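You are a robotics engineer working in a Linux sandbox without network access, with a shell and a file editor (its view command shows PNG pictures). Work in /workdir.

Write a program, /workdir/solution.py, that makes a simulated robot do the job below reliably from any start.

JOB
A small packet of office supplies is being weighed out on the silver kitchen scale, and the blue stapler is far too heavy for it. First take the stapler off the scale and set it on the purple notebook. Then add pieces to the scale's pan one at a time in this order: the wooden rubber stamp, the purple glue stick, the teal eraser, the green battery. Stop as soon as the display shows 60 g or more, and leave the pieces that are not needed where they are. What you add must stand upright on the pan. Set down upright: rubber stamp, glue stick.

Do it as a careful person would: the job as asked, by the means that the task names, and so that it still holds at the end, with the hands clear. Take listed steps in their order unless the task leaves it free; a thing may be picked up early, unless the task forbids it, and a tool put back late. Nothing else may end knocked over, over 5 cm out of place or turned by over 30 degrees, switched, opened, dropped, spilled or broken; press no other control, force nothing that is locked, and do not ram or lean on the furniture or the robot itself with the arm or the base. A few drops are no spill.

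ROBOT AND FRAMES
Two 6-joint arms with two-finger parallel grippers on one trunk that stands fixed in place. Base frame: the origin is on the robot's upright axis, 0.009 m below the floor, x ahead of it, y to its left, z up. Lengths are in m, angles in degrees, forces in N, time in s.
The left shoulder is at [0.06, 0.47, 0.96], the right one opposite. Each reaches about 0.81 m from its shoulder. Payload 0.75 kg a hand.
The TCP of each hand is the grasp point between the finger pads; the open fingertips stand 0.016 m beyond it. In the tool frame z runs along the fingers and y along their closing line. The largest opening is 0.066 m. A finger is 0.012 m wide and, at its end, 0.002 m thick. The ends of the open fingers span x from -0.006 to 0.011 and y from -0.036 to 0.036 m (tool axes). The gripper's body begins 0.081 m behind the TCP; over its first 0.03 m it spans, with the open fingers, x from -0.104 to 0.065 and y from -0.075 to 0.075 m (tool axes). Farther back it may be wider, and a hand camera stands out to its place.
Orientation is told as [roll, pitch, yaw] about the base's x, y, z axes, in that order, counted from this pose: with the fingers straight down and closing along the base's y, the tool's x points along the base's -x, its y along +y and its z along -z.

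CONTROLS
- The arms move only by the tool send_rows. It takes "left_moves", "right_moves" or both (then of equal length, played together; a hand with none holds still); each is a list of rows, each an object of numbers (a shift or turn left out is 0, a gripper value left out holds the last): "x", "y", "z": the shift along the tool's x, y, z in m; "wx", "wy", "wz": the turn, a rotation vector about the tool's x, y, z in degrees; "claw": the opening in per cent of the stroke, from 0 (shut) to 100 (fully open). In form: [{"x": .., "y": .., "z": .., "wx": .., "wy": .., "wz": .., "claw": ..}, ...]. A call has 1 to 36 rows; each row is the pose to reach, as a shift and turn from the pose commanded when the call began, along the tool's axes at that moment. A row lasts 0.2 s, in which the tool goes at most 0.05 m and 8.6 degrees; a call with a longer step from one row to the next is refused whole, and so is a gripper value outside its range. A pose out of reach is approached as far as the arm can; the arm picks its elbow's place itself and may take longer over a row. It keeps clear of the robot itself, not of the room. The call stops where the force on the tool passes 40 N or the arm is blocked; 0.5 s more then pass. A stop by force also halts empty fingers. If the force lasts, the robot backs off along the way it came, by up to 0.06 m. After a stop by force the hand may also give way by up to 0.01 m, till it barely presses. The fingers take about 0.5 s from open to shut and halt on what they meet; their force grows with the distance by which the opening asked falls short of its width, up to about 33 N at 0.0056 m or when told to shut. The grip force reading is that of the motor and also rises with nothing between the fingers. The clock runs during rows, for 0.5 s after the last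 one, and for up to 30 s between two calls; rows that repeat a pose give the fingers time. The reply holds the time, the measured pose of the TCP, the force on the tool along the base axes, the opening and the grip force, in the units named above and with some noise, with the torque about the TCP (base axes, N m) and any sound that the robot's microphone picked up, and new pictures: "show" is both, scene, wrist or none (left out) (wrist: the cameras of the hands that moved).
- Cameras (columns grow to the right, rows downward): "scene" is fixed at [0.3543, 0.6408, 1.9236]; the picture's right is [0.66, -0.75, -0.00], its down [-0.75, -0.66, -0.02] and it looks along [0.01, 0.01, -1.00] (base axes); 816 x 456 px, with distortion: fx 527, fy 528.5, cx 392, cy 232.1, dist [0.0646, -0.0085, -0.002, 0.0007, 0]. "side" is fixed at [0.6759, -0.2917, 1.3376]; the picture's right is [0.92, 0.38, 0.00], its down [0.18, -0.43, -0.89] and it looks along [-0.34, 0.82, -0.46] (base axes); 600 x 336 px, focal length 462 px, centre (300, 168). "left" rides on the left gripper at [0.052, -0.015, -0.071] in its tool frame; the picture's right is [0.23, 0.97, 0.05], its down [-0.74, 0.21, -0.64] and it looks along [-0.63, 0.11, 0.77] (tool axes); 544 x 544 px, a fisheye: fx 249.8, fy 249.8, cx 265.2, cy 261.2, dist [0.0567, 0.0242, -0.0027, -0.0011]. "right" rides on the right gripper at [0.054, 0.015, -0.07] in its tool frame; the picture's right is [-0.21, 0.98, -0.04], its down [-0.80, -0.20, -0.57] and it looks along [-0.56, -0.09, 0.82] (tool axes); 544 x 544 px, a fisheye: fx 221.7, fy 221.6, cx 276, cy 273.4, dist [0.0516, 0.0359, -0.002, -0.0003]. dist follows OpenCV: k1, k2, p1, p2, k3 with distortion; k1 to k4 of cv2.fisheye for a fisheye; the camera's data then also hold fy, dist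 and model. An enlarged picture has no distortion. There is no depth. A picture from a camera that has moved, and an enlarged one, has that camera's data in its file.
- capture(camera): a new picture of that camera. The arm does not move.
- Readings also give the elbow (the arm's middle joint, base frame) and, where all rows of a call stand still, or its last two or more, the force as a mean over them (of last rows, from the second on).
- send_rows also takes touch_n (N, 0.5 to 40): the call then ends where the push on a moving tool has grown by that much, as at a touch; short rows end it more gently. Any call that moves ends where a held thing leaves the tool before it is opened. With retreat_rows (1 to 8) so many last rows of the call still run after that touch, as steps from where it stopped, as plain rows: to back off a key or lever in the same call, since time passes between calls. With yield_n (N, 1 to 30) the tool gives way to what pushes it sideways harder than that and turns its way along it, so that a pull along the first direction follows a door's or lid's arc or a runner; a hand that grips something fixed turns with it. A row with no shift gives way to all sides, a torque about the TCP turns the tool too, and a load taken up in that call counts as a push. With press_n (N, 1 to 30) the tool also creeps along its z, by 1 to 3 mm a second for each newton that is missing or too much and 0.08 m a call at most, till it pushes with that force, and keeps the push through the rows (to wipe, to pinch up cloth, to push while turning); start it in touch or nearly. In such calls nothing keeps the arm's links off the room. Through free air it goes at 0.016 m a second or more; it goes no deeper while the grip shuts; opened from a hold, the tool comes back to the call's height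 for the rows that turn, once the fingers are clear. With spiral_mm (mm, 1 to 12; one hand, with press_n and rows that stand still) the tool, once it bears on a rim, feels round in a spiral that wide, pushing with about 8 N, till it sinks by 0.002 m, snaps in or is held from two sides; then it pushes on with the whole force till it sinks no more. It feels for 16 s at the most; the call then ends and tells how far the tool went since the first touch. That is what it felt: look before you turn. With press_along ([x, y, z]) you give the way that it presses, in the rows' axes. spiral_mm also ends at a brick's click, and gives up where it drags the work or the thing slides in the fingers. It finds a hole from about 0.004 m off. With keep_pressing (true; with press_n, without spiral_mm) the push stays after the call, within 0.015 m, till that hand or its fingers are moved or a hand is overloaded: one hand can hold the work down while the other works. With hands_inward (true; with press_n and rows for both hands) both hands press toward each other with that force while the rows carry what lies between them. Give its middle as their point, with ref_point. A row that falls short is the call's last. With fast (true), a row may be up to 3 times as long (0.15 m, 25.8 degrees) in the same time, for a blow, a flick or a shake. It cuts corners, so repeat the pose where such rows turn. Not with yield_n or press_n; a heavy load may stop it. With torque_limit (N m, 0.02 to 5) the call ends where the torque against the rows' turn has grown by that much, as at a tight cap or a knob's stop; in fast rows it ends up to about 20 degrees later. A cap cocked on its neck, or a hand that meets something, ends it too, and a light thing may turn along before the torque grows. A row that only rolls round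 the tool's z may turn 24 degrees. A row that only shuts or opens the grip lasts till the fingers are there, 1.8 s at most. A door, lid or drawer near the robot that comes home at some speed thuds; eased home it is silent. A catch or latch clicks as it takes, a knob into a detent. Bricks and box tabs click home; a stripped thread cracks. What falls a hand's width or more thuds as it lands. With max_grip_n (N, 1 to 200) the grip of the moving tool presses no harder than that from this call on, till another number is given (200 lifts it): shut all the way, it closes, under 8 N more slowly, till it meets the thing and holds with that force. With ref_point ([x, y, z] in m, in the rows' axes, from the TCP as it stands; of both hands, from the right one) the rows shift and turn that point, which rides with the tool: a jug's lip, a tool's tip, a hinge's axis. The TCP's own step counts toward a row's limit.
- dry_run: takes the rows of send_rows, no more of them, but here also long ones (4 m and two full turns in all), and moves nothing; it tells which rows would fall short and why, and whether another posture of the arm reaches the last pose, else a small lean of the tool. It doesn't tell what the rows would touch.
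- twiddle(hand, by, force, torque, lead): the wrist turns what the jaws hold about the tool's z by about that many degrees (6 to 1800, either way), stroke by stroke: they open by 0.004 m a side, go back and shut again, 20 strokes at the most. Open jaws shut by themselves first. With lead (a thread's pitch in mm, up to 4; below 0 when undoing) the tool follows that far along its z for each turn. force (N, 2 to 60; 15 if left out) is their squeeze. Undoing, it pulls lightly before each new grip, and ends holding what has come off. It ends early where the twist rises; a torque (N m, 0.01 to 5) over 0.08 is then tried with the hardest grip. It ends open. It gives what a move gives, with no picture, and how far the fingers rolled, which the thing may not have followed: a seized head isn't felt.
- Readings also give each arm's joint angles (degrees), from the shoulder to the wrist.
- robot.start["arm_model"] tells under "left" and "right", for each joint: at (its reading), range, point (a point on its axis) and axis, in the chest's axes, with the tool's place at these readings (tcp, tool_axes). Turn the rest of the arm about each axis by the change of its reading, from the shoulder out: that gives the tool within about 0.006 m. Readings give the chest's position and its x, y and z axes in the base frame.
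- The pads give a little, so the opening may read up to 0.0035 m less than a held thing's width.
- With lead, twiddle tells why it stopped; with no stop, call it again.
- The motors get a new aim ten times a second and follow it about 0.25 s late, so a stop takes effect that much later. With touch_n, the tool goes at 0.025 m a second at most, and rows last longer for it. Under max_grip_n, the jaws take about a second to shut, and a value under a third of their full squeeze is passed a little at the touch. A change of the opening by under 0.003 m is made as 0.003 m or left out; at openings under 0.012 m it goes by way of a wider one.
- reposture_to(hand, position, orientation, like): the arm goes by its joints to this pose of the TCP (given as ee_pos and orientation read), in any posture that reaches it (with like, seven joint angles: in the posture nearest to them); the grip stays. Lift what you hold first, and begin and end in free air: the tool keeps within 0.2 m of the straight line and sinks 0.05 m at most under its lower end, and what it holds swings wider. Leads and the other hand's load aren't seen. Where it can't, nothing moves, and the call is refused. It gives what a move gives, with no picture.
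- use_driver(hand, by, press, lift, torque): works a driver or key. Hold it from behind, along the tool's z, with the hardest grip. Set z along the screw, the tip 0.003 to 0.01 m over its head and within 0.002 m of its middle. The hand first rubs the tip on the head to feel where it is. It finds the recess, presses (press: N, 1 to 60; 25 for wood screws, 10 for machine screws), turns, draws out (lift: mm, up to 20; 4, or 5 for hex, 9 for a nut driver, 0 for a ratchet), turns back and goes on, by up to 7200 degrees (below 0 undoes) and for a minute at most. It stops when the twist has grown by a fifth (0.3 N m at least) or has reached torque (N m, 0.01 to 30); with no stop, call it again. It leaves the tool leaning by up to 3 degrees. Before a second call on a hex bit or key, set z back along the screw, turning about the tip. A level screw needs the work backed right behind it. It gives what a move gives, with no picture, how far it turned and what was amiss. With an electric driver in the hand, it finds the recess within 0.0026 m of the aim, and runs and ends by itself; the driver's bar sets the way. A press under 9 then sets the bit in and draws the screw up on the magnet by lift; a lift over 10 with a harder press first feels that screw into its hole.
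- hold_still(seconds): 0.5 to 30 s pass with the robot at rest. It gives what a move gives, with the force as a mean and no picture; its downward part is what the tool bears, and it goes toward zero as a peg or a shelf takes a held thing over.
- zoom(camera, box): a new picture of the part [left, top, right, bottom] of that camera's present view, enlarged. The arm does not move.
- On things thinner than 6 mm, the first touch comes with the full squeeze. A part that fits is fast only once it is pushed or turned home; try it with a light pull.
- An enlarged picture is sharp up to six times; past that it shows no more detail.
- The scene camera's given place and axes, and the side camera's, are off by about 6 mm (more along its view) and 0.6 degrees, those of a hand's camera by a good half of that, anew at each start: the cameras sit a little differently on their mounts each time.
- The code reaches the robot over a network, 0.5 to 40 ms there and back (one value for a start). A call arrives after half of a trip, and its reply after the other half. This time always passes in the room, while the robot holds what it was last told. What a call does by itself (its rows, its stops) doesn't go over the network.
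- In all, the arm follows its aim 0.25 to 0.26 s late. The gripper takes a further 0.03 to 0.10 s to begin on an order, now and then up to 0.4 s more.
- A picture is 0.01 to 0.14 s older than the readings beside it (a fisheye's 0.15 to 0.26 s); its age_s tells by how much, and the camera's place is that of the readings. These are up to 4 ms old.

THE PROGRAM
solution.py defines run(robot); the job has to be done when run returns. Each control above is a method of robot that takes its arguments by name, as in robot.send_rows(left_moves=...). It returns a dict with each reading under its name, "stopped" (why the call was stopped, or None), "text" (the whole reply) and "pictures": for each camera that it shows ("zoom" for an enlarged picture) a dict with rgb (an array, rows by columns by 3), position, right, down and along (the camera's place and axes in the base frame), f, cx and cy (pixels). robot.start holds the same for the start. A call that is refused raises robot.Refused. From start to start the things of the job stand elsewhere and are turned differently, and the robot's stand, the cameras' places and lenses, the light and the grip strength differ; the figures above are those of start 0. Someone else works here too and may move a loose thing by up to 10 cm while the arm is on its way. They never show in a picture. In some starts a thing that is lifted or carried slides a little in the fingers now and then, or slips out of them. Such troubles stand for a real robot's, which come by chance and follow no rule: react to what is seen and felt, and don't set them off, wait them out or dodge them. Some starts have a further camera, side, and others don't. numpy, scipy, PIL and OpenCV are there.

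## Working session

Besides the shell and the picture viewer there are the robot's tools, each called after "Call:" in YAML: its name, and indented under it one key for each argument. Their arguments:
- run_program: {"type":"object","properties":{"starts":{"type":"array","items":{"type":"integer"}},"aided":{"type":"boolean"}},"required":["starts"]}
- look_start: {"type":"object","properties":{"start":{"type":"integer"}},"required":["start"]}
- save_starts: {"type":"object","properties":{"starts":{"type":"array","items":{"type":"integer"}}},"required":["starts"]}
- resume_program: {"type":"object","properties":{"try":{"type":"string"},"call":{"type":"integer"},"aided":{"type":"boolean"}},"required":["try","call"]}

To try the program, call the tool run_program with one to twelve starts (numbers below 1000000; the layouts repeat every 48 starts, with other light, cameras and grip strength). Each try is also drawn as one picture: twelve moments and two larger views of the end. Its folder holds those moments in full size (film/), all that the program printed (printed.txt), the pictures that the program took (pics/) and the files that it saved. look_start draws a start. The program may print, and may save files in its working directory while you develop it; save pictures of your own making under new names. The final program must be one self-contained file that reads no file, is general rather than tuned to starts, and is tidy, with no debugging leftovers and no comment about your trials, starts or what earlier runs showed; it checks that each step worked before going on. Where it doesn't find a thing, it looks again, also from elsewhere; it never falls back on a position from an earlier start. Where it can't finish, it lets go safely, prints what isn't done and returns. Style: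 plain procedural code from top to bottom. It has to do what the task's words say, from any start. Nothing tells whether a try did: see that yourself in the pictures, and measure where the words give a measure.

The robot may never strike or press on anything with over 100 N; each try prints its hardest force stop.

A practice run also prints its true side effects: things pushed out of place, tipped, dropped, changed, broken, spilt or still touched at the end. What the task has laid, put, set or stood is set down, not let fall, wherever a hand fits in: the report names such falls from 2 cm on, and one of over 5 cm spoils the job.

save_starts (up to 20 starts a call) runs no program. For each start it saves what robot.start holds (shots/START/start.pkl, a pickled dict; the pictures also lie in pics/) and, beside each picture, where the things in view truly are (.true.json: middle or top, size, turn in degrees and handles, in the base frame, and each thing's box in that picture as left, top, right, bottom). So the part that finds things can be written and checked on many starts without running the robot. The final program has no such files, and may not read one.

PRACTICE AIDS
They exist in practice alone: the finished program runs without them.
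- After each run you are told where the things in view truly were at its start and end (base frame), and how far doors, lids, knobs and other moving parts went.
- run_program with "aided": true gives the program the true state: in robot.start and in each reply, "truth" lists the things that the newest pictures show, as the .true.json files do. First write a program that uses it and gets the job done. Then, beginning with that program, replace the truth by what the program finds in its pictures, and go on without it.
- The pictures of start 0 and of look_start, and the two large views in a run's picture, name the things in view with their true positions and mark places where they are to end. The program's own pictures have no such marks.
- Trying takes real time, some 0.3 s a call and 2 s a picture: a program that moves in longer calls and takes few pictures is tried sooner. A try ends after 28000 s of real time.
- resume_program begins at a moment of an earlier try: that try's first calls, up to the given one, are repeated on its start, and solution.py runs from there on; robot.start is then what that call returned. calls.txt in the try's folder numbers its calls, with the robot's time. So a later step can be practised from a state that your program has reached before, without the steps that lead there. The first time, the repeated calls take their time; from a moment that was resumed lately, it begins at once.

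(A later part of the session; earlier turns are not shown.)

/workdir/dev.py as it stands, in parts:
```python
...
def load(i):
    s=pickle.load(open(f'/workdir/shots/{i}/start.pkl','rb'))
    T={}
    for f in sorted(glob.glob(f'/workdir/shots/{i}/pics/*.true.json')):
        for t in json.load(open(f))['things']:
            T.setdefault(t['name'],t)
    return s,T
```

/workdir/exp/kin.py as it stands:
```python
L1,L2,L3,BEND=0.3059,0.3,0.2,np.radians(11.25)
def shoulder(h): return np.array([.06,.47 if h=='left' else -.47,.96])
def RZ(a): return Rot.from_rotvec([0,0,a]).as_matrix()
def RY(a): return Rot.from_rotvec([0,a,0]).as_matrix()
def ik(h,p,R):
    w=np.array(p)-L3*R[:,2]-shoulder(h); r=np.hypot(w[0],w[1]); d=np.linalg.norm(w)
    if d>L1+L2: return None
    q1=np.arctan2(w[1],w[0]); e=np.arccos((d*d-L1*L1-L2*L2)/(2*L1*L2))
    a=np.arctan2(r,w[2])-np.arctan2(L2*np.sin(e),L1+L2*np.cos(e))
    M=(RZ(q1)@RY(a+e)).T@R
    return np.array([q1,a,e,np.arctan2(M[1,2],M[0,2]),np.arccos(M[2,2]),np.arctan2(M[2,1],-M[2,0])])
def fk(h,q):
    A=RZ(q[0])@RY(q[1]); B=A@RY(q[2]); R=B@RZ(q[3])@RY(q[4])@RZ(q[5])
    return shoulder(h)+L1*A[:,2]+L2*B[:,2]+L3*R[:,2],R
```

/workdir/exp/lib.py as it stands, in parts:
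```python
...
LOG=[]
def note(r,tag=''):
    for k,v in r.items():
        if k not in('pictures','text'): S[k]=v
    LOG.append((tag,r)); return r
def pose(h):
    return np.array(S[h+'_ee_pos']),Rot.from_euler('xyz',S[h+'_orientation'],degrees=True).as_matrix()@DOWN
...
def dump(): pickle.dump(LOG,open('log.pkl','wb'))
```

Call:
run_program:
  starts: [1,2,4,7,8,10]
  aided: true

```text
start 1: the program ran to its end; ended at 90 s after 65 calls; force stops 0; side effects: none; picture: runs/006_start1/film.png
truly, at the start (base frame, m): stapler middle [0.549, -0.007, 0.778], turned -86.0 degrees; notebook middle [0.417, 0.208, 0.751], turned -174.0 degrees; rubber stamp middle [0.232, 0.098, 0.783], turned -15.0 degrees; kitchen scale pan top [0.549, -0.007, 0.762], turned -86.0 degrees; glue stick middle [0.374, -0.197, 0.793], turned 172.0 degrees; punch lever middle [0.526, -0.276, 0.81], turned to -0.0 degrees (shut 0.0, open 30.0); kitchen scale tare button middle [0.449, -0.069, 0.763], slid to -0.0 (shut 0.0, open 0.002); eraser middle [0.336, -0.082, 0.75], turned -53.0 degrees; hole punch middle [0.517, -0.279, 0.768], turned -74.0 degrees; stapler arm middle [0.542, -0.008, 0.801], turned to -0.0 degrees (shut 0.0, open 6.0); battery middle [0.592, -0.169, 0.751], turned -62.0 degrees; kitchen scale middle [0.531, -0.009, 0.753], turned -86.0 degrees; clear key middle [0.672, -0.246, 0.76], slid to -0.0 (shut 0.0, open 0.002); one key middle [0.689, -0.227, 0.76], slid to -0.0 (shut 0.0, open 0.002); zero key middle [0.692, -0.264, 0.76], slid to -0.0 (shut 0.0, open 0.002); four key middle [0.706, -0.208, 0.76], slid to -0.0 (shut 0.0, open 0.002)
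truly, at the end (base frame, m): stapler middle [0.549, -0.007, 0.778], turned -86.0 degrees; notebook middle [0.417, 0.208, 0.751], turned -174.0 degrees; rubber stamp middle [0.232, 0.098, 0.783], turned -15.0 degrees; kitchen scale pan top [0.549, -0.007, 0.762], turned -86.0 degrees; glue stick middle [0.374, -0.197, 0.793], turned 172.0 degrees; punch lever middle [0.526, -0.276, 0.81], turned to -0.0 degrees (shut 0.0, open 30.0)
truly, parts that move: punch lever turns from 0 (shut) to 30 (open) degrees: -0 at the start, -0 to -0 on the way, -0 at the end; kitchen scale tare button slides from 0 (shut) to 2 (open) mm: -0 at the start, -0 to -0 on the way, -0 at the end; stapler arm turns from 0 (shut) to 6 (open) degrees: -0 at the start, -0 to -0 on the way, -0 at the end; clear key slides from 0 (shut) to 2 (open) mm: -0 at the start, -0 to -0 on the way, -0 at the end; one key slides from 0 (shut) to 2 (open) mm: -0 at the start, -0 to -0 on the way, -0 at the end; zero key slides from 0 (shut) to 2 (open) mm: -0 at the start, -0 to -0 on the way, -0 at the end; four key slides from 0 (shut) to 2 (open) mm: -0 at the start, -0 to -0 on the way, -0 at the end; punch pins slides from 0 (shut) to 8 (open) mm: -0 at the start, -0 to -0 on the way, -0 at the end
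4, -1.3] None
jig rubber stamp left 34.9 [-0.1  1.1  1.7] [-2.3, 3.1, 0.1] None
jig rubber stamp left 36.0 [-1.1  2.1  0.7] [-5.6, 10.5, -2.6] None
up left 37.2 [  0.1   2.5 -10.3] [1.8, -0.6, -9.3] None
park left 41.3 [-0.2 -3.   1.7] [-6.6, -8.2, -7.4] None
over stapler right 45.6 [-2.1  1.2 -0.1] [-21.7, -29.4, -4.6] None
hover stapler right 47.5 [-0.5  1.   5.7] [4.1, 6.6, 7.0] None
jig stapler right 48.7 [-1.2 -1.  -5. ] [10.0, 14.0, 2.4] None
jig stapler right 49.8 [-1.5 -2.1 -2.1] [-20.2, -26.3, 0.3] None
jig stapler right 50.9 [-1.9 -1.1 -0.7] [-20.4, -26.1, 2.5] None
jig stapler right 52.0 [ -1.6  -3.7 -22.1] [20.4, 25.1, -4.0] None
jig stapler right 53.1 [-2.3  1.  -0. ] [-23.3, -26.6, 0.4] None
jig stapler right 54.2 [ -1.8  -3.1 -19.1] [18.2, 24.1, -2.4] None
jig stapler right 55.4 [-2.  -2.  -8.7] [-16.1, -21.6, -0.9] None
jig stapler right 56.5 [ -5.   -2.5 -27.2] [21.4, 29.1, -6.1] None
up right 57.8 [  0.   -1.6 -14.7] [-12.0, -17.0, -5.8] None
over rubber stamp right 60.8 [ 0.3 -3.1  2. ] [-7.4, -26.0, -4.3] None
hover rubber stamp right 62.6 [ 1.2 -0.3  7.5] [2.4, 6.6, 6.8] None
jig rubber stamp right 63.7 [ 0.1 -1.  -2.1] [0.3, 0.4, 1.9] None
jig rubber stamp right 64.8 [-1.  -2.2  1.2] [-9.6, -29.5, -2.3] None
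jig rubber stamp right 65.9 [ 1.9 -0.8  4.9] [0.0, -1.7, 4.3] None
jig rubber stamp right 67.0 [-1.2 -2.8 -4. ] [-6.8, -19.2, -3.4] None
jig rubber stamp right 68.2 [ 1.3 -1.3 -3.5] [5.6, 15.5, 3.7] None
jig rubber stamp right 69.3 [ 0.8 -2.8  0.2] [-8.0, -31.0, -1.8] None
jig rubber stamp right 70.4 [ -1.8  -3.4 -23. ] [9.4, 33.2, -3.3] None
jig rubber stamp right 71.5 [  0.   -4.4 -14.7] [-3.5, -15.5, -5.4] None
up right 72.6 [ -1.2  -1.3 -16.6] [-4.8, -14.3, -7.4] None
over glue stick right 75.3 [-0.6  3.  -7.7] [14.2, 12.3, -1.3] None
hover glue stick right 76.9 [1.  2.6 8.4] [2.2, 1.9, 6.0] None
jig glue stick right 78.0 [-2.1  0.2  0.3] [-5.6, -4.4, -2.3] None
jig glue stick right 79.1 [ 0.6 -0.9 -7.6] [15.5, 11.4, -1.7] None
jig glue stick right 80.2 [ 0.2  0.5 -2.9] [6.6, 6.2, -2.6] None
jig glue stick right 81.3 [-2.3 -0.3  2.5] [-12.6, -9.0, -3.1] None
jig glue stick right 82.5 [ 1.9 -0.4  2.5] [8.1, 6.5, 3.3] None
jig glue stick right 83.6 [1.3 0.7 3.6] [6.4, 5.9, 3.8] None
jig glue stick right 84.7 [-0.   1.1 -4.9] [11.6, 11.5, -2.1] None
jig glue stick right 85.8 [-3.4 -1.9  2.4] [-12.5, -9.0, -0.1] None
up right 86.9 [ -2.4  -2.3 -12.3] [-0.7, -1.2, -10.5] None
park right 89.8 [-0.2  0.3 -2.8] [-2.1, 1.2, -9.4] None

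start 2: the program ran to its end; ended at 122 s after 88 calls; force stops 0; side effects: none; picture: runs/006_start2/film.png
truly, at the start (base frame, m): stapler middle [0.52, -0.008, 0.785], turned -90.0 degrees; notebook middle [0.439, 0.233, 0.757], turned -11.0 degrees; rubber stamp middle [0.294, 0.112, 0.79], turned 97.0 degrees; kitchen scale pan top [0.52, -0.008, 0.769], turned -90.0 degrees; glue stick middle [0.392, -0.14, 0.799], turned -132.0 degrees; kitchen scale tare button middle [0.416, -0.063, 0.77], slid to -0.0 (shut 0.0, open 0.002); punch lever middle [0.462, -0.278, 0.817], turned to -0.0 degrees (shut 0.0, open 30.0); punch pins middle [0.431, -0.289, 0.793], slid to -0.0 (shut 0.0, open 0.008); eraser middle [0.302, 0.005, 0.757], turned -63.0 degrees; stapler arm middle [0.513, -0.008, 0.808], turned to -0.0 degrees (shut 0.0, open 6.0); battery middle [0.512, -0.136, 0.758], turned -89.0 degrees; hole punch middle [0.454, -0.281, 0.774], turned -72.0 degrees; kitchen scale middle [0.502, -0.008, 0.76], turned -90.0 degrees; clear key middle [0.649, -0.2, 0.766], slid to -0.0 (shut 0.0, open 0.002); zero key middle [0.647, -0.226, 0.766], slid to -0.0 (shut 0.0, open 0.002); equals key middle [0.644, -0.253, 0.766], slid to -0.0 (shut 0.0, open 0.002)
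truly, at the end (base frame, m): stapler middle [0.476, 0.035, 0.785], turned -87.0 degrees; notebook middle [0.439, 0.233, 0.757], turned -11.0 degrees; rubber stamp middle [0.294, 0.112, 0.79], turned 97.0 degrees; kitchen scale pan top [0.52, -0.008, 0.769], turned -90.0 degrees; glue stick middle [0.392, -0.14, 0.799], turned -132.0 degrees; punch pins middle [0.431, -0.289, 0.793], slid to -0.0 (shut 0.0, open 0.008); punch lever middle [0.462, -0.278, 0.817], turned to -0.0 degrees (shut 0.0, open 30.0); hole punch middle [0.454, -0.281, 0.774], turned -72.0 degrees
truly, parts that move: kitchen scale tare button slides from 0 (shut) to 2 (open) mm: -0 at the start, -0 to -0 on the way, -0 at the end; punch lever turns from 0 (shut) to 30 (open) degrees: -0 at the start, -0 to -0 on the way, -0 at the end; punch pins slides from 0 (shut) to 8 (open) mm: -0 at the start, -0 to -0 on the way, -0 at the end; stapler arm turns from 0 (shut) to 6 (open) degrees: -0 at the start, -0 to -0 on the way, -0 at the end; clear key slides from 0 (shut) to 2 (open) mm: -0 at the start, -0 to -0 on the way, -0 at the end; zero key slides from 0 (shut) to 2 (open) mm: -0 at the start, -0 to -0 on the way, -0 at the end; equals key slides from 0 (shut) to 2 (open) mm: -0 at the start, -0 to -0 on the way, -0 at the end; one key slides from 0 (shut) to 2 (open) mm: -0 at the start, -0 to -0 on the way, -0 at the end
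2  1.  -2.4] [-15.2, 26.0, -1.8] None
jig glue stick left 66.5 [ -1.4   4.9 -28.9] [16.2, -28.1, -3.1] None
up left 67.6 [ -2.7   2.6 -33.2] [-0.9, -1.2, -7.9] None
park left 73.2 [-3.8 -1.   1.5] [-6.0, -7.5, -8.3] None
over stapler right 77.5 [-2.  -1.2  0.5] [-19.0, -26.8, -4.2] None
hover stapler right 79.5 [-0.4  1.6  6.1] [3.1, 3.7, 5.4] None
jig stapler right 80.6 [ -3.1  -1.1 -16.1] [3.9, 6.1, -3.5] None
jig stapler right 81.9 [ -3.4  -4.4 -25.8] [16.2, 21.6, -4.0] None
jig stapler right 83.1 [ -2.4  -3.3 -12.5] [-3.4, -5.1, -3.4] None
jig stapler right 84.2 [-3.1  0.5  0.9] [-18.9, -24.5, 0.9] None
jig stapler right 85.3 [ -1.8  -2.5 -12.6] [13.2, 18.7, 0.4] None
jig stapler right 86.5 [-1.4 -2.4 -9.3] [11.5, 14.6, 1.2] None
jig stapler right 87.6 [ -1.2  -2.1 -16.9] [14.8, 19.2, -3.1] None
jig stapler right 88.8 [-3.2  0.3  0.5] [-18.6, -24.6, 0.6] None
up right 90.2 [ -2.3   1.5 -13.8] [-10.7, -13.8, -6.4] None
over rubber stamp right 92.9 [ 0.6 -1.   4. ] [-10.9, -28.1, -6.2] None
hover rubber stamp right 94.6 [-0.2 -0.4  5.3] [0.5, 1.5, 5.0] None
jig rubber stamp right 95.8 [-2.7 -2.   0.9] [-10.6, -26.9, -2.6] None
jig rubber stamp right 96.9 [ -0.6  -2.2 -10.5] [8.0, 18.6, 1.3] None
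jig rubber stamp right 98.0 [ -2.6  -1.3 -16.4] [8.5, 20.9, -1.7] None
jig rubber stamp right 99.2 [ -0.5  -3.9 -19.1] [10.8, 24.8, 0.3] None
jig rubber stamp right 100.3 [ -3.4  -4.4 -24.8] [0.3, 1.6, -7.3] None
jig rubber stamp right 101.5 [  0.   -4.7 -23.8] [11.7, 28.2, -2.9] None
jig rubber stamp right 102.6 [-2.2 -2.  -4.8] [-8.8, -20.6, -2.4] None
jig rubber stamp right 103.8 [-0.2 -3.2 -5. ] [-8.0, -21.5, -3.7] None
up right 104.9 [ -1.1  -2.7 -20.8] [-2.8, -8.8, -6.6] None
over glue stick right 107.2 [  0.1   1.4 -11.1] [10.8, 12.0, -2.8] None
hover glue stick right 108.6 [-0.1  1.5  6.9] [1.1, 0.8, 5.4] None
jig glue stick right 109.7 [ 0.1 -0.3 -5.3] [10.7, 9.8, 1.9] None
jig glue stick right 111.0 [-2.9  0.3  3.6] [-12.7, -12.5, -2.4] None
jig glue stick right 112.1 [-0.  -0.5  0.5] [6.8, 5.5, 3.4] None
jig glue stick right 113.2 [-3.9 -1.9 -3.1] [-5.3, -4.7, -1.2] None
jig glue stick right 114.4 [ -1.1  -1.6 -11.2] [15.6, 13.3, -1.6] None
jig glue stick right 115.5 [-2.  -2.2 -5.9] [-6.5, -6.1, -5.6] None
jig glue stick right 116.7 [-0.5  0.5 -5. ] [9.9, 10.4, 1.2] None
jig glue stick right 117.8 [-2.3  0.1  2.5] [-12.7, -12.7, -2.3] None
up right 118.9 [ -1.7  -2.7 -15.5] [0.1, 1.0, -8.9] None
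park right 122.3 [-1.3  0.7 -5.2] [3.0, 0.1, -8.5] None

start 4: the program ran to its end; ended at 69 s after 53 calls; force stops 0; side effects: none; picture: runs/006_start4/film.png
truly, at the start (base frame, m): stapler middle [0.659, 0.376, 0.794], turned -98.0 degrees; notebook middle [0.578, 0.613, 0.766], turned 4.0 degrees; rubber stamp middle [0.399, 0.439, 0.799], turned -131.0 degrees; kitchen scale pan top [0.659, 0.376, 0.778], turned -98.0 degrees; glue stick middle [0.444, 0.178, 0.808], turned 165.0 degrees; eraser middle [0.439, 0.366, 0.765], turned -45.0 degrees; kitchen scale tare button middle [0.548, 0.337, 0.779], slid to -0.0 (shut 0.0, open 0.002); punch lever middle [0.624, 0.095, 0.825], turned to -0.0 degrees (shut 0.0, open 30.0); hole punch middle [0.616, 0.099, 0.783], turned -115.0 degrees; stapler arm middle [0.652, 0.377, 0.816], turned to -0.0 degrees (shut 0.0, open 6.0); battery middle [0.608, 0.219, 0.767], turned -121.0 degrees; kitchen scale middle [0.641, 0.379, 0.769], turned -98.0 degrees
truly, at the end (base frame, m): stapler middle [0.659, 0.376, 0.794], turned -98.0 degrees; notebook middle [0.578, 0.613, 0.766], turned 4.0 degrees; rubber stamp middle [0.399, 0.439, 0.799], turned -131.0 degrees; kitchen scale pan top [0.659, 0.376, 0.778], turned -98.0 degrees; glue stick middle [0.444, 0.178, 0.808], turned 165.0 degrees; copier power button middle [0.379, -0.7, 1.033], slid to -0.0 (shut 0.0, open 0.002); copier lid middle [0.507, -0.929, 1.076], turned to -0.0 degrees (shut 0.0, open 70.0)
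truly, parts that move: kitchen scale tare button slides from 0 (shut) to 2 (open) mm: -0 at the start, -0 to -0 on the way, -0 at the end; punch lever turns from 0 (shut) to 30 (open) degrees: -0 at the start, -0 to -0 on the way, -0 at the end; stapler arm turns from 0 (shut) to 6 (open) degrees: -0 at the start, -0 to -0 on the way, -0 at the end; copier lid turns from 0 (shut) to 70 (open) degrees: -0 at the start, -0 to -0 on the way, -0 at the end; punch pins slides from 0 (shut) to 8 (open) mm: -0 at the start, -0 to -0 on the way, -0 at the end; clear key slides from 0 (shut) to 2 (open) mm: -0 at the start, -0 to -0 on the way, -0 at the end; one key slides from 0 (shut) to 2 (open) mm: -0 at the start, -0 to -0 on the way, -0 at the end; zero key slides from 0 (shut) to 2 (open) mm: -0 at the start, -0 to -0 on the way, -0 at the end
   2.  -28.1] [33.5, -4.0, -2.3] None
jig stapler left 20.0 [-1.3  0.6 -2.9] [-33.2, 7.0, -2.8] None
jig stapler left 21.1 [ -5.    0.3 -27.7] [35.3, -6.2, -2.6] None
jig stapler left 22.2 [ -3.7  -1.3 -15.1] [-18.2, 2.3, -3.8] None
up left 23.4 [-0.7 -1.6 -6.7] [-18.7, 2.6, -3.5] None
over notebook left 25.7 [ -0.1  -1.7 -21.8] [11.4, 2.8, -3.4] None
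hover notebook left 27.8 [ 0.8 -1.7  2.9] [2.7, 1.3, 5.8] None
jig notebook left 28.9 [-0.8 -2.6 -1.3] [-22.6, -6.4, -1.5] None
jig notebook left 30.1 [ -4.3  -0.8 -18.9] [22.7, 6.8, -2.3] None
jig notebook left 31.2 [-3.2 -3.3 -9.9] [-14.9, -4.5, -3.0] None
jig notebook left 32.3 [-2.1 -1.  -1.7] [-22.5, -5.2, 0.0] None
jig notebook left 33.4 [ -4.6  -2.3 -20.6] [24.8, 7.0, -3.5] None
jig notebook left 34.5 [ -5.   -1.2 -22.1] [18.9, 5.7, -4.7] None
jig notebook left 35.7 [-1.9 -2.6 -1.3] [-22.9, -6.6, -0.8] None
jig notebook left 36.8 [-1.2 -1.  -1.7] [-23.0, -6.4, 0.3] None
up left 38.1 [ -3.8  -1.7 -26.2] [0.5, 0.6, -7.6] None
over rubber stamp left 40.4 [-0.3  0.5 -5.8] [16.1, 0.1, -0.5] None
hover rubber stamp left 42.0 [-0.2 -0.2  4.6] [-0.6, 1.7, 6.6] None
jig rubber stamp left 43.1 [ 0.6 -0.2  1.3] [3.7, 0.4, 4.5] None
jig rubber stamp left 44.2 [-3.6 -0.5 -9.2] [4.1, -1.4, -9.1] None
jig rubber stamp left 45.3 [-4.6  1.7  0.8] [-12.4, 2.3, 0.7] None
jig rubber stamp left 46.5 [-0.7  1.  -3.9] [11.0, -0.1, 0.7] None
jig rubber stamp left 47.6 [-2.4  1.8  0.7] [-13.7, 1.7, -0.8] None
jig rubber stamp left 48.7 [-1.3 -0.5 -6.9] [15.4, -2.1, -2.2] None
jig rubber stamp left 49.8 [-3.2  0.2 -7.8] [-2.4, -0.2, -7.8] None
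jig rubber stamp left 51.0 [-4.1  1.  -3.2] [-7.7, 2.1, -2.6] None
up left 52.1 [ -2.8  -1.4 -11.4] [1.6, -1.2, -10.4] None
over glue stick left 54.4 [ 0.5  0.9 -1.2] [-16.4, 11.8, -2.9] None
hover glue stick left 55.7 [0.8 0.3 2.7] [1.7, -1.6, 6.1] None
jig glue stick left 56.9 [-0.8  1.  -1.7] [-14.5, 11.4, -3.0] None
jig glue stick left 58.0 [-0.8 -0.2 -1.5] [5.3, -4.3, 5.0] None
jig glue stick left 59.1 [-0.6  1.9 -7. ] [9.0, -5.8, 3.3] None
jig glue stick left 60.2 [-3.1  2.1 -7.4] [-9.5, 6.1, -3.5] None
jig glue stick left 61.3 [-0.5  2.  -9.4] [11.4, -8.4, 1.4] None
jig glue stick left 62.5 [ -2.9   0.4 -17.6] [17.1, -14.6, -1.3] None
jig glue stick left 63.6 [-1.4  2.1 -1.8] [-15.3, 12.2, -1.2] None
jig glue stick left 64.7 [ -1.3   1.4 -14.9] [15.5, -11.3, -0.3] None
up left 65.8 [ -3.    1.1 -22.1] [1.2, -0.1, -9.5] None
park left 68.6 [  1.9  -2.7 -14.6] [2.1, -2.9, -6.2] None

start 7: the program ran to its end; ended at 69 s after 53 calls; force stops 0; side effects: none; picture: runs/006_start7/film.png
truly, at the start (base frame, m): stapler middle [0.601, 0.411, 0.792], turned -106.0 degrees; notebook middle [0.521, 0.662, 0.765], turned -4.0 degrees; rubber stamp middle [0.349, 0.469, 0.797], turned -56.0 degrees; kitchen scale pan top [0.601, 0.411, 0.776], turned -106.0 degrees; glue stick middle [0.448, 0.258, 0.807], turned -180.0 degrees; eraser middle [0.416, 0.356, 0.764], turned -102.0 degrees; kitchen scale tare button middle [0.486, 0.387, 0.777], slid to -0.0 (shut 0.0, open 0.002); punch lever middle [0.527, 0.153, 0.824], turned to -0.0 degrees (shut 0.0, open 30.0); hole punch middle [0.518, 0.156, 0.782], turned -105.0 degrees; stapler arm middle [0.594, 0.413, 0.815], turned to -0.0 degrees (shut 0.0, open 6.0); kitchen scale middle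 [0.584, 0.416, 0.767], turned -106.0 degrees; battery middle [0.551, 0.253, 0.765], turned -82.0 degrees
truly, at the end (base frame, m): stapler middle [0.601, 0.411, 0.792], turned -106.0 degrees; notebook middle [0.521, 0.662, 0.765], turned -4.0 degrees; rubber stamp middle [0.349, 0.469, 0.797], turned -56.0 degrees; glue stick middle [0.448, 0.258, 0.807], turned -180.0 degrees; copier power button middle [0.307, -0.658, 1.031], slid to -0.0 (shut 0.0, open 0.002); copier lid middle [0.433, -0.889, 1.074], turned to -0.0 degrees (shut 0.0, open 70.0); copier paper drawer middle [0.44, -0.806, 0.77], slid to 0.0 (shut 0.0, open 0.29); punch pins middle [0.495, 0.162, 0.8], slid to -0.0 (shut 0.0, open 0.008)
truly, parts that move: kitchen scale tare button slides from 0 (shut) to 2 (open) mm: -0 at the start, -0 to -0 on the way, -0 at the end; punch lever turns from 0 (shut) to 30 (open) degrees: -0 at the start, -0 to -0 on the way, -0 at the end; stapler arm turns from 0 (shut) to 6 (open) degrees: -0 at the start, -0 to -0 on the way, -0 at the end; copier lid turns from 0 (shut) to 70 (open) degrees: -0 at the start, -0 to -0 on the way, -0 at the end; copier paper drawer slides from 0 (shut) to 290 (open) mm: 0 at the start, 0 to 0 on the way, 0 at the end; punch pins slides from 0 (shut) to 8 (open) mm: -0 at the start, -0 to -0 on the way, -0 at the end; clear key slides from 0 (shut) to 2 (open) mm: -0 at the start, -0 to -0 on the way, -0 at the end; silver clip jaw turns from 0 (shut) to 30 (open) degrees: -0 at the start, -0 to -0 on the way, -0 at the end
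8.4 [ -2.9   1.7 -22.5] [29.9, -3.3, -2.4] None
jig stapler left 19.5 [-1.6  0.8 -2.5] [-28.8, 3.4, -2.2] None
jig stapler left 20.6 [ -4.   -0.3 -22.7] [30.1, -4.3, -1.7] None
jig stapler left 21.8 [ -3.7  -1.6 -12.9] [-17.6, 0.8, -4.4] None
up left 22.9 [ -3.3  -0.9 -28.1] [-2.3, -0.9, -8.9] None
over notebook left 25.3 [ -1.3  -3.4 -19.9] [10.3, 3.5, -4.6] None
hover notebook left 27.6 [ 1.3 -1.3  1.3] [5.2, 1.8, 4.9] None
jig notebook left 28.8 [-2.3 -3.6 -3.2] [-16.0, -7.9, -0.5] None
jig notebook left 29.9 [ -3.1   0.3 -12.9] [15.9, 7.6, -0.4] None
jig notebook left 31.0 [-1.4 -2.9 -4.9] [-10.7, -5.5, -0.3] None
jig notebook left 32.2 [-2.9 -1.2 -2.4] [-20.1, -8.1, -0.2] None
jig notebook left 33.3 [ -3.7  -2.5 -18.2] [21.2, 8.5, -4.2] None
jig notebook left 34.4 [ -4.6  -1.4 -19.8] [21.0, 9.7, -4.1] None
jig notebook left 35.5 [-2.6 -2.7 -2.8] [-20.2, -8.4, -0.2] None
jig notebook left 36.7 [-2.8 -1.4 -3. ] [-20.3, -9.6, -0.6] None
up left 38.0 [ -3.2  -2.3 -23. ] [-2.8, -0.5, -9.7] None
over rubber stamp left 40.4 [ 0.7  0.4 -4. ] [15.4, 0.8, 1.0] None
hover rubber stamp left 41.9 [1.7 0.4 4.2] [1.3, 0.8, 6.8] None
jig rubber stamp left 43.0 [ 0.4 -0.   0.1] [6.8, 0.7, 3.3] None
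jig rubber stamp left 44.2 [-4.5 -1.2 -7.2] [3.7, -0.1, -8.8] None
jig rubber stamp left 45.3 [-4.5  0.3  0.3] [-12.6, 1.0, 1.6] None
jig rubber stamp left 46.4 [-0.7  0.2 -3.5] [13.9, 1.0, -0.8] None
jig rubber stamp left 47.6 [-3.9  1.2  0.9] [-12.3, 1.7, -2.0] None
jig rubber stamp left 48.7 [-0.1 -0.1 -3.7] [14.8, -0.1, -2.8] None
jig rubber stamp left 49.8 [-4.9  0.4 -6. ] [-3.3, 1.1, -8.7] None
jig rubber stamp left 51.0 [-4.7  0.8 -1.3] [-8.1, 0.9, -1.5] None
up left 52.1 [-3.5 -0.2 -7.4] [0.5, -1.0, -10.5] None
over glue stick left 54.4 [-2.6  2.9 -0.9] [-12.7, 7.0, -1.0] None
hover glue stick left 55.7 [1.1 0.9 4.2] [3.7, -2.1, 6.4] None
jig glue stick left 56.8 [-2.1  2.3 -0.6] [-15.4, 9.2, -2.7] None
jig glue stick left 58.0 [ 0.4 -0.4  2.8] [3.3, -1.4, 6.1] None
jig glue stick left 59.1 [ 2.5 -0.   0.6] [6.0, -3.8, 2.3] None
jig glue stick left 60.2 [-3.   1.2 -4.4] [-11.0, 4.9, -4.3] None
jig glue stick left 61.4 [ 0.3  0.8 -4.1] [10.1, -5.2, 2.7] None
jig glue stick left 62.5 [ -1.2   0.6 -10.1] [15.2, -9.0, 0.3] None
jig glue stick left 63.6 [-2.1  2.  -1. ] [-15.8, 9.1, -1.7] None
jig glue stick left 64.8 [ -1.4   0.3 -11. ] [15.6, -9.2, -1.3] None
up left 65.9 [ -3.3   1.  -17.9] [-1.7, -0.8, -9.6] None
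park left 68.6 [ 1.  -0.8 -9.2] [0.3, 2.9, -9.3] None

start 8: the program ran to its end; ended at 121 s after 88 calls; force stops 0; side effects: none; picture: runs/006_start8/film.png
truly, at the start (base frame, m): stapler middle [0.519, -0.024, 0.79], turned -99.0 degrees; notebook middle [0.418, 0.216, 0.763], turned -1.0 degrees; rubber stamp middle [0.28, 0.045, 0.795], turned -174.0 degrees; kitchen scale pan top [0.519, -0.024, 0.774], turned -99.0 degrees; glue stick middle [0.309, -0.206, 0.805], turned -87.0 degrees; kitchen scale tare button middle [0.407, -0.062, 0.775], slid to -0.0 (shut 0.0, open 0.002); eraser middle [0.309, -0.107, 0.762], turned -101.0 degrees; stapler arm middle [0.512, -0.023, 0.813], turned to -0.0 degrees (shut 0.0, open 6.0); punch lever middle [0.45, -0.299, 0.822], turned to -0.0 degrees (shut 0.0, open 30.0); kitchen scale middle [0.501, -0.021, 0.765], turned -99.0 degrees; battery middle [0.517, -0.17, 0.763], turned -134.0 degrees; hole punch middle [0.443, -0.294, 0.78], turned -126.0 degrees; clear key middle [0.567, -0.306, 0.772], slid to -0.0 (shut 0.0, open 0.002); one key middle [0.589, -0.292, 0.772], slid to -0.0 (shut 0.0, open 0.002); four key middle [0.611, -0.278, 0.772], slid to -0.0 (shut 0.0, open 0.002); zero key middle [0.582, -0.328, 0.772], slid to -0.0 (shut 0.0, open 0.002)
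truly, at the end (base frame, m): stapler middle [0.519, -0.024, 0.79], turned -99.0 degrees; notebook middle [0.418, 0.216, 0.763], turned -1.0 degrees; rubber stamp middle [0.28, 0.045, 0.795], turned -174.0 degrees; kitchen scale pan top [0.519, -0.024, 0.774], turned -99.0 degrees; glue stick middle [0.309, -0.206, 0.805], turned -87.0 degrees; punch lever middle [0.45, -0.299, 0.822], turned to -0.0 degrees (shut 0.0, open 30.0); punch pins middle [0.423, -0.28, 0.798], slid to -0.0 (shut 0.0, open 0.008); hole punch middle [0.443, -0.294, 0.78], turned -126.0 degrees
truly, parts that move: kitchen scale tare button slides from 0 (shut) to 2 (open) mm: -0 at the start, -0 to -0 on the way, -0 at the end; stapler arm turns from 0 (shut) to 6 (open) degrees: -0 at the start, -0 to -0 on the way, -0 at the end; punch lever turns from 0 (shut) to 30 (open) degrees: -0 at the start, -0 to -0 on the way, -0 at the end; clear key slides from 0 (shut) to 2 (open) mm: -0 at the start, -0 to -0 on the way, -0 at the end; one key slides from 0 (shut) to 2 (open) mm: -0 at the start, -0 to -0 on the way, -0 at the end; four key slides from 0 (shut) to 2 (open) mm: -0 at the start, -0 to -0 on the way, -0 at the end; zero key slides from 0 (shut) to 2 (open) mm: -0 at the start, -0 to -0 on the way, -0 at the end; black clip jaw turns from 0 (shut) to 30 (open) degrees: -0 at the start, -0 to -0 on the way, -0 at the end
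k left 65.0 [-1.2  1.4 -1.5] [-12.6, 33.0, -2.2] None
jig glue stick left 66.2 [  0.9   4.6 -29.3] [12.8, -35.8, -3.1] None
up left 67.3 [ -1.3   3.9 -33.2] [-1.5, 4.1, -8.2] None
park left 73.0 [-1.3 -1.7  2.9] [-6.1, -7.6, -8.9] None
over stapler right 77.2 [-1.1  0.3 -0.3] [-19.1, -25.8, -3.3] None
hover stapler right 78.9 [-1.9 -1.5 -4.1] [8.8, 12.0, 2.3] None
jig stapler right 80.0 [ -4.4  -1.5 -17.6] [1.8, 2.3, -4.5] None
jig stapler right 81.2 [ -3.2  -4.3 -23.1] [18.4, 24.5, -3.6] None
jig stapler right 82.3 [ -3.   -4.  -15.3] [10.4, 11.9, -2.2] None
jig stapler right 83.5 [-2.8 -0.9  0.3] [-18.3, -24.4, -1.0] None
jig stapler right 84.6 [ -2.2  -2.2 -11.8] [14.1, 18.5, -0.5] None
jig stapler right 85.7 [-2.3 -2.1 -9.1] [-1.4, -2.9, -1.1] None
jig stapler right 86.9 [ -1.3  -2.1 -16.9] [15.6, 19.8, -3.4] None
jig stapler right 88.0 [-3.3  0.5  1.3] [-17.6, -24.5, 0.0] None
up right 89.4 [ -3.8  -1.  -19.8] [-5.6, -7.5, -5.9] None
over rubber stamp right 92.5 [-0.9 -3.4  1.4] [-11.4, -27.4, -6.6] None
hover rubber stamp right 94.1 [ 0.5 -0.9  6.5] [1.0, 5.7, 6.8] None
jig rubber stamp right 95.2 [-1.2 -1.9  2.2] [-11.8, -27.0, -4.4] None
jig rubber stamp right 96.3 [ -1.   -3.8 -17.8] [12.4, 28.6, 0.1] None
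jig rubber stamp right 97.5 [ -2.3  -3.6 -19.7] [-0.8, -0.4, -6.9] None
jig rubber stamp right 98.6 [ -0.6  -3.2 -17.6] [13.0, 29.5, -0.3] None
jig rubber stamp right 99.7 [ -3.5  -3.7 -21.4] [1.3, 4.3, -7.2] None
jig rubber stamp right 100.9 [ -0.2  -3.8 -17.4] [12.8, 27.5, -1.3] None
jig rubber stamp right 102.0 [-2.  -1.3  1.6] [-12.0, -25.6, -3.0] None
jig rubber stamp right 103.2 [-0.3 -1.8  0.6] [-10.5, -26.1, -2.7] None
up right 104.3 [-1.4 -2.2 -1.5] [-9.8, -23.9, -6.8] None
over glue stick right 106.6 [ 0.3  2.3 -4.5] [11.0, 11.6, 0.1] None
hover glue stick right 108.0 [0.8 2.3 8.1] [1.0, 2.5, 7.9] None
jig glue stick right 109.1 [ 1.6  0.7 -0.4] [7.4, 7.9, 0.2] None
jig glue stick right 110.2 [-1.6 -1.5  3.7] [-9.2, -8.4, -2.2] None
jig glue stick right 111.4 [1.6 0.4 2.9] [3.5, 2.0, 0.8] None
jig glue stick right 112.5 [-2.6 -1.7  0.4] [-3.3, -2.9, -1.2] None
jig glue stick right 113.7 [ 0.8 -0.3 -2.4] [11.1, 10.4, -0.7] None
jig glue stick right 114.8 [-1.1 -2.9 -2.7] [-3.8, -4.8, -5.9] None
jig glue stick right 115.9 [-0.8  0.2 -1.2] [8.9, 10.4, 0.3] None
jig glue stick right 117.1 [-3.  -1.   3.4] [-10.4, -9.0, -3.7] None
up right 118.2 [-1.3 -1.6 -7.3] [1.3, 1.4, -8.0] None
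park right 121.1 [-0.4  1.1 -1.1] [-8.9, 2.6, -8.2] None

start 10: the program ran to its end; ended at 119 s after 88 calls; force stops 4, the hardest at 40 N; side effects: none; picture: runs/006_start10/film.png
truly, at the start (base frame, m): stapler middle [0.491, 0.037, 0.787], turned -84.0 degrees; notebook middle [0.402, 0.272, 0.759], turned 2.0 degrees; rubber stamp middle [0.244, 0.14, 0.792], turned 135.0 degrees; kitchen scale pan top [0.491, 0.037, 0.771], turned -84.0 degrees; glue stick middle [0.337, -0.081, 0.801], turned 136.0 degrees; eraser middle [0.298, -0.03, 0.759], turned -146.0 degrees; kitchen scale tare button middle [0.393, -0.029, 0.772], slid to -0.0 (shut 0.0, open 0.002); stapler arm middle [0.484, 0.037, 0.81], turned to -0.0 degrees (shut 0.0, open 6.0); punch pins middle [0.428, -0.235, 0.795], slid to -0.0 (shut 0.0, open 0.008); kitchen scale middle [0.473, 0.035, 0.762], turned -84.0 degrees; punch lever middle [0.461, -0.241, 0.819], turned to -0.0 degrees (shut 0.0, open 30.0); hole punch middle [0.452, -0.239, 0.776], turned -100.0 degrees; battery middle [0.549, -0.129, 0.76], turned -110.0 degrees; clear key middle [0.579, -0.218, 0.768], slid to -0.0 (shut 0.0, open 0.002); one key middle [0.601, -0.204, 0.768], slid to -0.0 (shut 0.0, open 0.002); zero key middle [0.594, -0.241, 0.768], slid to -0.0 (shut 0.0, open 0.002)
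truly, at the end (base frame, m): stapler middle [0.491, 0.037, 0.787], turned -84.0 degrees; notebook middle [0.402, 0.272, 0.759], turned 2.0 degrees; rubber stamp middle [0.244, 0.14, 0.792], turned 135.0 degrees; kitchen scale pan top [0.491, 0.037, 0.771], turned -84.0 degrees; glue stick middle [0.337, -0.081, 0.801], turned 136.0 degrees; punch lever middle [0.461, -0.241, 0.819], turned to -0.0 degrees (shut 0.0, open 30.0); punch pins middle [0.428, -0.235, 0.795], slid to -0.0 (shut 0.0, open 0.008)
truly, parts that move: kitchen scale tare button slides from 0 (shut) to 2 (open) mm: -0 at the start, -0 to -0 on the way, -0 at the end; stapler arm turns from 0 (shut) to 6 (open) degrees: -0 at the start, -0 to -0 on the way, -0 at the end; punch pins slides from 0 (shut) to 8 (open) mm: -0 at the start, -0 to -0 on the way, -0 at the end; punch lever turns from 0 (shut) to 30 (open) degrees: -0 at the start, -0 to -0 on the way, -0 at the end; clear key slides from 0 (shut) to 2 (open) mm: -0 at the start, -0 to -0 on the way, -0 at the end; one key slides from 0 (shut) to 2 (open) mm: -0 at the start, -0 to -0 on the way, -0 at the end; zero key slides from 0 (shut) to 2 (open) mm: -0 at the start, -0 to -0 on the way, -0 at the end; seven key slides from 0 (shut) to 2 (open) mm: -0 at the start, -0 to -0 on the way, -0 at the end
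 on the tool passed its limit at 40 N (the readings are from after the stop); the commanded pose is now the measured one
up left 66.2 [ 12.3   3.4 -69.1] [-5.2, 8.2, 1.1] None
park left 71.4 [  9.9 -16.4  19.8] [-9.9, -6.4, -11.3] None
over stapler right 75.8 [-3.8  0.6  3. ] [-15.0, -27.0, -2.7] None
hover stapler right 77.7 [-2.5  2.   1.4] [3.8, 6.8, 2.7] None
jig stapler right 78.8 [ -5.3   0.8 -20.5] [12.6, 19.9, -4.4] None
jig stapler right 79.9 [ -2.8  -2.2 -25.9] [17.5, 27.2, -4.8] None
jig stapler right 81.1 [ -3.   -0.7 -13.2] [-2.6, -6.0, -2.8] None
jig stapler right 82.2 [-4.3  3.   1.2] [-14.5, -25.3, 0.9] None
jig stapler right 83.3 [ -3.1   1.3 -10.1] [8.0, 15.0, 0.4] None
jig stapler right 84.4 [-2.7  0.7 -7.5] [8.6, 12.8, 1.1] None
jig stapler right 85.5 [ -2.1   0.5 -13.6] [11.1, 16.2, -1.2] None
jig stapler right 86.7 [-4.2  2.7  1.8] [-8.1, -11.2, 2.9] None
up right 88.0 [ -3.5   1.2 -27.7] [-1.0, 0.5, -7.1] None
over rubber stamp right 90.8 [-3.1 -0.3  1.5] [-8.5, -29.1, -3.9] None
hover rubber stamp right 92.3 [-2.9 -0.4  4.8] [1.9, 5.3, 5.1] None
jig rubber stamp right 93.4 [-4.7  0.2  2.3] [-8.4, -28.3, -3.1] None
jig rubber stamp right 94.5 [-1.5 -0.3 -9.5] [5.8, 18.7, 1.5] None
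jig rubber stamp right 95.7 [ -4.6   1.1 -17.9] [5.2, 19.5, -1.9] None
jig rubber stamp right 96.8 [ -1.9  -1.4 -18.6] [8.2, 26.3, -0.8] None
jig rubber stamp right 97.9 [ -5.8  -1.9 -24.3] [8.0, 31.5, -1.4] None
jig rubber stamp right 99.0 [ -3.1  -3.5 -23.4] [9.2, 30.0, -2.5] None
jig rubber stamp right 100.1 [-4.8 -0.3  0.1] [-8.0, -25.1, -2.2] None
jig rubber stamp right 101.3 [-1.   0.3  1.7] [-8.3, -28.0, -2.4] None
up right 102.4 [-2.3 -0.5 -3.3] [-7.0, -23.1, -6.3] None
over glue stick right 104.5 [ -3.8   4.2 -10.9] [11.3, 16.6, -0.9] None
hover glue stick right 105.8 [-3.8  3.1  7.1] [1.5, 3.1, 5.0] None
jig glue stick right 107.0 [-1.7  0.9 -3.6] [7.3, 11.3, 1.2] None
jig glue stick right 108.1 [-5.7  2.   4.8] [-10.3, -13.7, -2.1] None
jig glue stick right 109.2 [-2.9  1.3  0.8] [5.1, 5.9, 2.6] None
jig glue stick right 110.3 [-5.3 -0.1 -2.3] [-7.7, -9.2, -3.3] None
jig glue stick right 111.5 [-2.5  1.4 -5.5] [9.4, 12.0, 1.0] None
jig glue stick right 112.6 [-3.2  0.4  0.6] [-6.7, -11.3, -3.1] None
jig glue stick right 113.7 [-4.   1.4 -4.6] [6.7, 11.5, 0.7] None
jig glue stick right 114.8 [-4.6  1.8  3.4] [-10.7, -13.9, -2.1] None
up right 116.0 [ -2.6  -0.2 -17.5] [0.1, -0.1, -8.2] None
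park right 119.5 [-3.7  2.  -1.6] [-5.6, 2.8, -6.9] None
```

```bash
df -h /workdir | tail -1; du -sh /workdir/runs/*; fc-list 2>/dev/null | head; ls /usr/share/fonts 2>/dev/null
```

```text
/dev/vda        252G  2.0G   80G   3% /
1.6M	/workdir/runs/004_start1
36M	/workdir/runs/005_start5
42M	/workdir/runs/006_start1
53M	/workdir/runs/006_start10
51M	/workdir/runs/006_start2
35M	/workdir/runs/006_start4
35M	/workdir/runs/006_start7
52M	/workdir/runs/006_start8
```

```bash
cd /workdir; grep -n "passed its" runs/006_start10/printed.txt | cut -c1-110; cat > an1.py <<'E'
exec(open('exp/lib.py').read()); exec(open('exp/kin.py').read())
import glob
np.set_printoptions(precision=2,suppress=True,linewidth=200)
D=[]
for f in sorted(glob.glob('runs/006_*/log.pkl')):
    prev={}
    for tag,r in pickle.load(open(f,'rb')):
        if 'cmd' not in r: continue
        note(r); h,p,R=r['cmd']; qc=ik(h,p,R); qm=ik(h,*pose(h))
        if r['stopped']: print(f,tag,'reach',np.linalg.norm(pose(h)[0]-L3*pose(h)[1][:,2]-shoulder(h)), 'z',pose(h)[0][2])
        if 'start10' in f and h=='left': continue
        if h in prev and qc is not None:
            wr=lambda a:(a+np.pi)%(2*np.pi)-np.pi
            D.append((f,h,tag,np.degrees(wr(qc-qm)),np.degrees(wr(qm-prev[h])),np.degrees(qm),np.linalg.norm(r[h+'_contact_force']),np.linalg.norm(pose(h)[0]-L3*pose(h)[1][:,2]-shoulder(h)),np.r_[r[h+'_contact_force'],r[h+'_torque']]))
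        prev[h]=qm
    LOG.clear()
pickle.dump(D,open('tmp/D.pkl','wb'))
for d in D:
    if 'start2/' in d[0] and d[1]=='right' and ('stapler' in d[2] or 'glue' in d[2]): print(d[2][:9],d[3],d[4],d[5].round(),round(d[6]),round(d[7],3))
img=np.full((900,1500,3),255,np.uint8)
for j in range(6):
    x0,y0=j%3*500,j//3*450
    cv2.line(img,(x0,y0+225),(x0+500,y0+225),(0,0,0));cv2.line(img,(x0+250,y0),(x0+250,y0+450),(0,0,0))
    for k in(-2,-1,1,2): cv2.line(img,(x0,y0+225+k*100),(x0+500,y0+225+k*100),(220,220,220))
    for d in D:
        t=np.clip((d[7]-.3)/.3,0,1)
        cv2.circle(img,(int(x0+250+50*np.arcsinh(d[4][j]*2)),int(y0+225-100*d[3][j])),2,(int(255*(1-t)),0,int(255*t)),-1)
cv2.imwrite('tmp/a.png',img)
for a in np.arange(.5,.61,.01):
    v=[d[6] for d in D if a<=d[7]<a+.01]
    if v: print(round(a,2),len(v),round(max(v)))
E
python an1.py
```

```text
11:jig stapler left 21.5 [  2.2   3.  -18.9] [-22.2, 27.3, -1.9] stopped in row 3 (left hand): the force on th
40:jig glue stick left 59.1 [  7.6   3.8 -37.9] [-15.2, 28.9, -3.3] stopped in row 3 (left hand): the force on
43:jig glue stick left 62.5 [  9.7   5.7 -53.1] [-16.1, 29.8, -1.7] stopped in row 3 (left hand): the force on
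45:jig glue stick left 65.0 [  8.9  10.6 -74.7] [-10.7, 19.6, -1.0] stopped in row 3 (left hand): the force on
runs/006_start10/log.pkl jig stapler reach 0.5874750090867401 z 0.8528
runs/006_start10/log.pkl jig glue stick reach 0.5897324025512705 z 0.8615
runs/006_start10/log.pkl jig glue stick reach 0.5866980041934854 z 0.8526
runs/006_start10/log.pkl jig glue stick reach 0.592464043536079 z 0.8271
over stap [-0.04 -0.1   0.51 -0.32 -1.08  0.33] [ 71.99  73.6  -78.79 -28.86 -14.79  75.52] [ 53.  65.  22. -29.  73.  57.] 33 0.595
hover sta [-0.11 -0.38  2.04 -0.62 -1.82  1.05] [  0.07   2.41   9.51  -2.59 -10.64   6.51] [ 53.  67.  31. -31.  63.  63.] 7 0.583
jig stapl [-0.1  -1.6   0.48 -0.45 -0.56  0.34] [-0.96  0.07  1.88  0.75  0.35 -1.81] [ 52.  68.  33. -30.  63.  61.] 8 0.581
jig stapl [ 0.08 -2.25  0.14 -0.6  -0.62  0.65] [ 0.21 -1.58  4.   -0.95 -4.19  2.84] [ 53.  66.  37. -31.  59.  64.] 27 0.574
jig stapl [ 0.13 -0.99  0.05 -0.8  -0.63  0.89] [ 0.68  0.02 -0.03 -0.55 -0.17  1.67] [ 53.  66.  37. -32.  59.  66.] 7 0.574
jig stapl [-0.12  0.35 -0.28 -0.65 -0.31  0.37] [-0.    0.93 -5.19  0.62  4.54 -2.16] [ 53.  67.  32. -31.  63.  64.] 31 0.582
jig stapl [ 0.02 -1.3   0.52 -0.39 -0.83  0.52] [ 0.01  0.02  2.5  -0.23 -2.14 -0.3 ] [ 53.  67.  34. -31.  61.  64.] 23 0.579
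jig stapl [ 0.11 -1.01  0.6  -0.69 -0.89  0.77] [ 0.2   0.07 -0.2  -0.98  0.12  0.6 ] [ 53.  67.  34. -32.  61.  64.] 19 0.579
jig stapl [ 0.06 -1.66  0.33 -0.23 -0.21  0.67] [0.12 0.01 0.42 0.16 0.64 1.86] [ 54.  67.  35. -32.  62.  66.] 24 0.578
jig stapl [-0.23  0.04  0.23 -0.35 -0.89  0.46] [-0.06  0.26 -2.23  0.39  0.06 -0.82] [ 54.  67.  32. -32.  62.  65.] 31 0.582
over glue [ 0.01 -1.99  1.02 -0.3  -0.83  0.15] [-23.34 -22.43  35.97   0.48   5.87  -0.74] [45. 37. 67.  0. 77. -0.] 16 0.505
hover glu [-0.05  0.27  0.94 -0.21 -1.22  0.19] [ 0.07  0.16  4.5  -0.09 -6.46 -0.04] [45. 37. 72.  0. 71. -0.] 6 0.491
jig glue  [-0.06 -1.24  0.96  0.22 -1.14 -0.44] [ 0.11  0.04  1.5   0.32 -0.64 -0.2 ] [45. 37. 73.  1. 70. -0.] 15 0.486
jig glue  [-0.32  0.44  0.    0.1  -0.65 -0.23] [-0.43  0.13 -2.09  0.94  1.97 -0.2 ] [45. 38. 71.  1. 72. -1.] 18 0.493
jig glue  [ 0.14 -0.48  0.89 -0.26 -1.3   0.36] [ 0.42  0.12  0.18 -1.57  0.19  0.9 ] [45. 38. 71. -0. 72.  0.] 9 0.492
jig glue  [-0.26 -0.38  0.01  0.25 -1.08 -0.41] [-0.56  0.04  0.01  0.29 -0.74 -1.95] [44. 38. 71.  0. 72. -2.] 7 0.492
jig glue  [ 0.06 -1.7   0.51 -0.03 -0.79  0.18] [ 0.69 -0.04  2.29 -1.14 -1.75  2.17] [45. 38. 74. -1. 70.  1.] 21 0.485
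jig glue  [ 0.08 -0.72 -0.01 -0.19 -0.63  0.45] [ 1.11 -0.03 -1.28  0.14  1.32  1.14] [46. 38. 72. -1. 71.  2.] 11 0.489
jig glue  [-0.12 -1.11  0.8   0.09 -0.9   0.12] [-1.36  0.04  0.44  0.26 -0.71 -2.54] [45. 38. 73. -1. 71. -1.] 14 0.488
jig glue  [-0.11  0.24  0.1  -0.24 -0.64  0.07] [-0.11  0.5  -3.47  0.34  3.48  0.76] [45. 38. 69. -0. 74. -0.] 18 0.498
0.5 21 23
0.51 11 22
0.52 1 10
0.53 1 12
0.54 8 30
0.55 9 30
0.56 12 35
0.57 44 37
0.58 70 38
0.59 22 37
```

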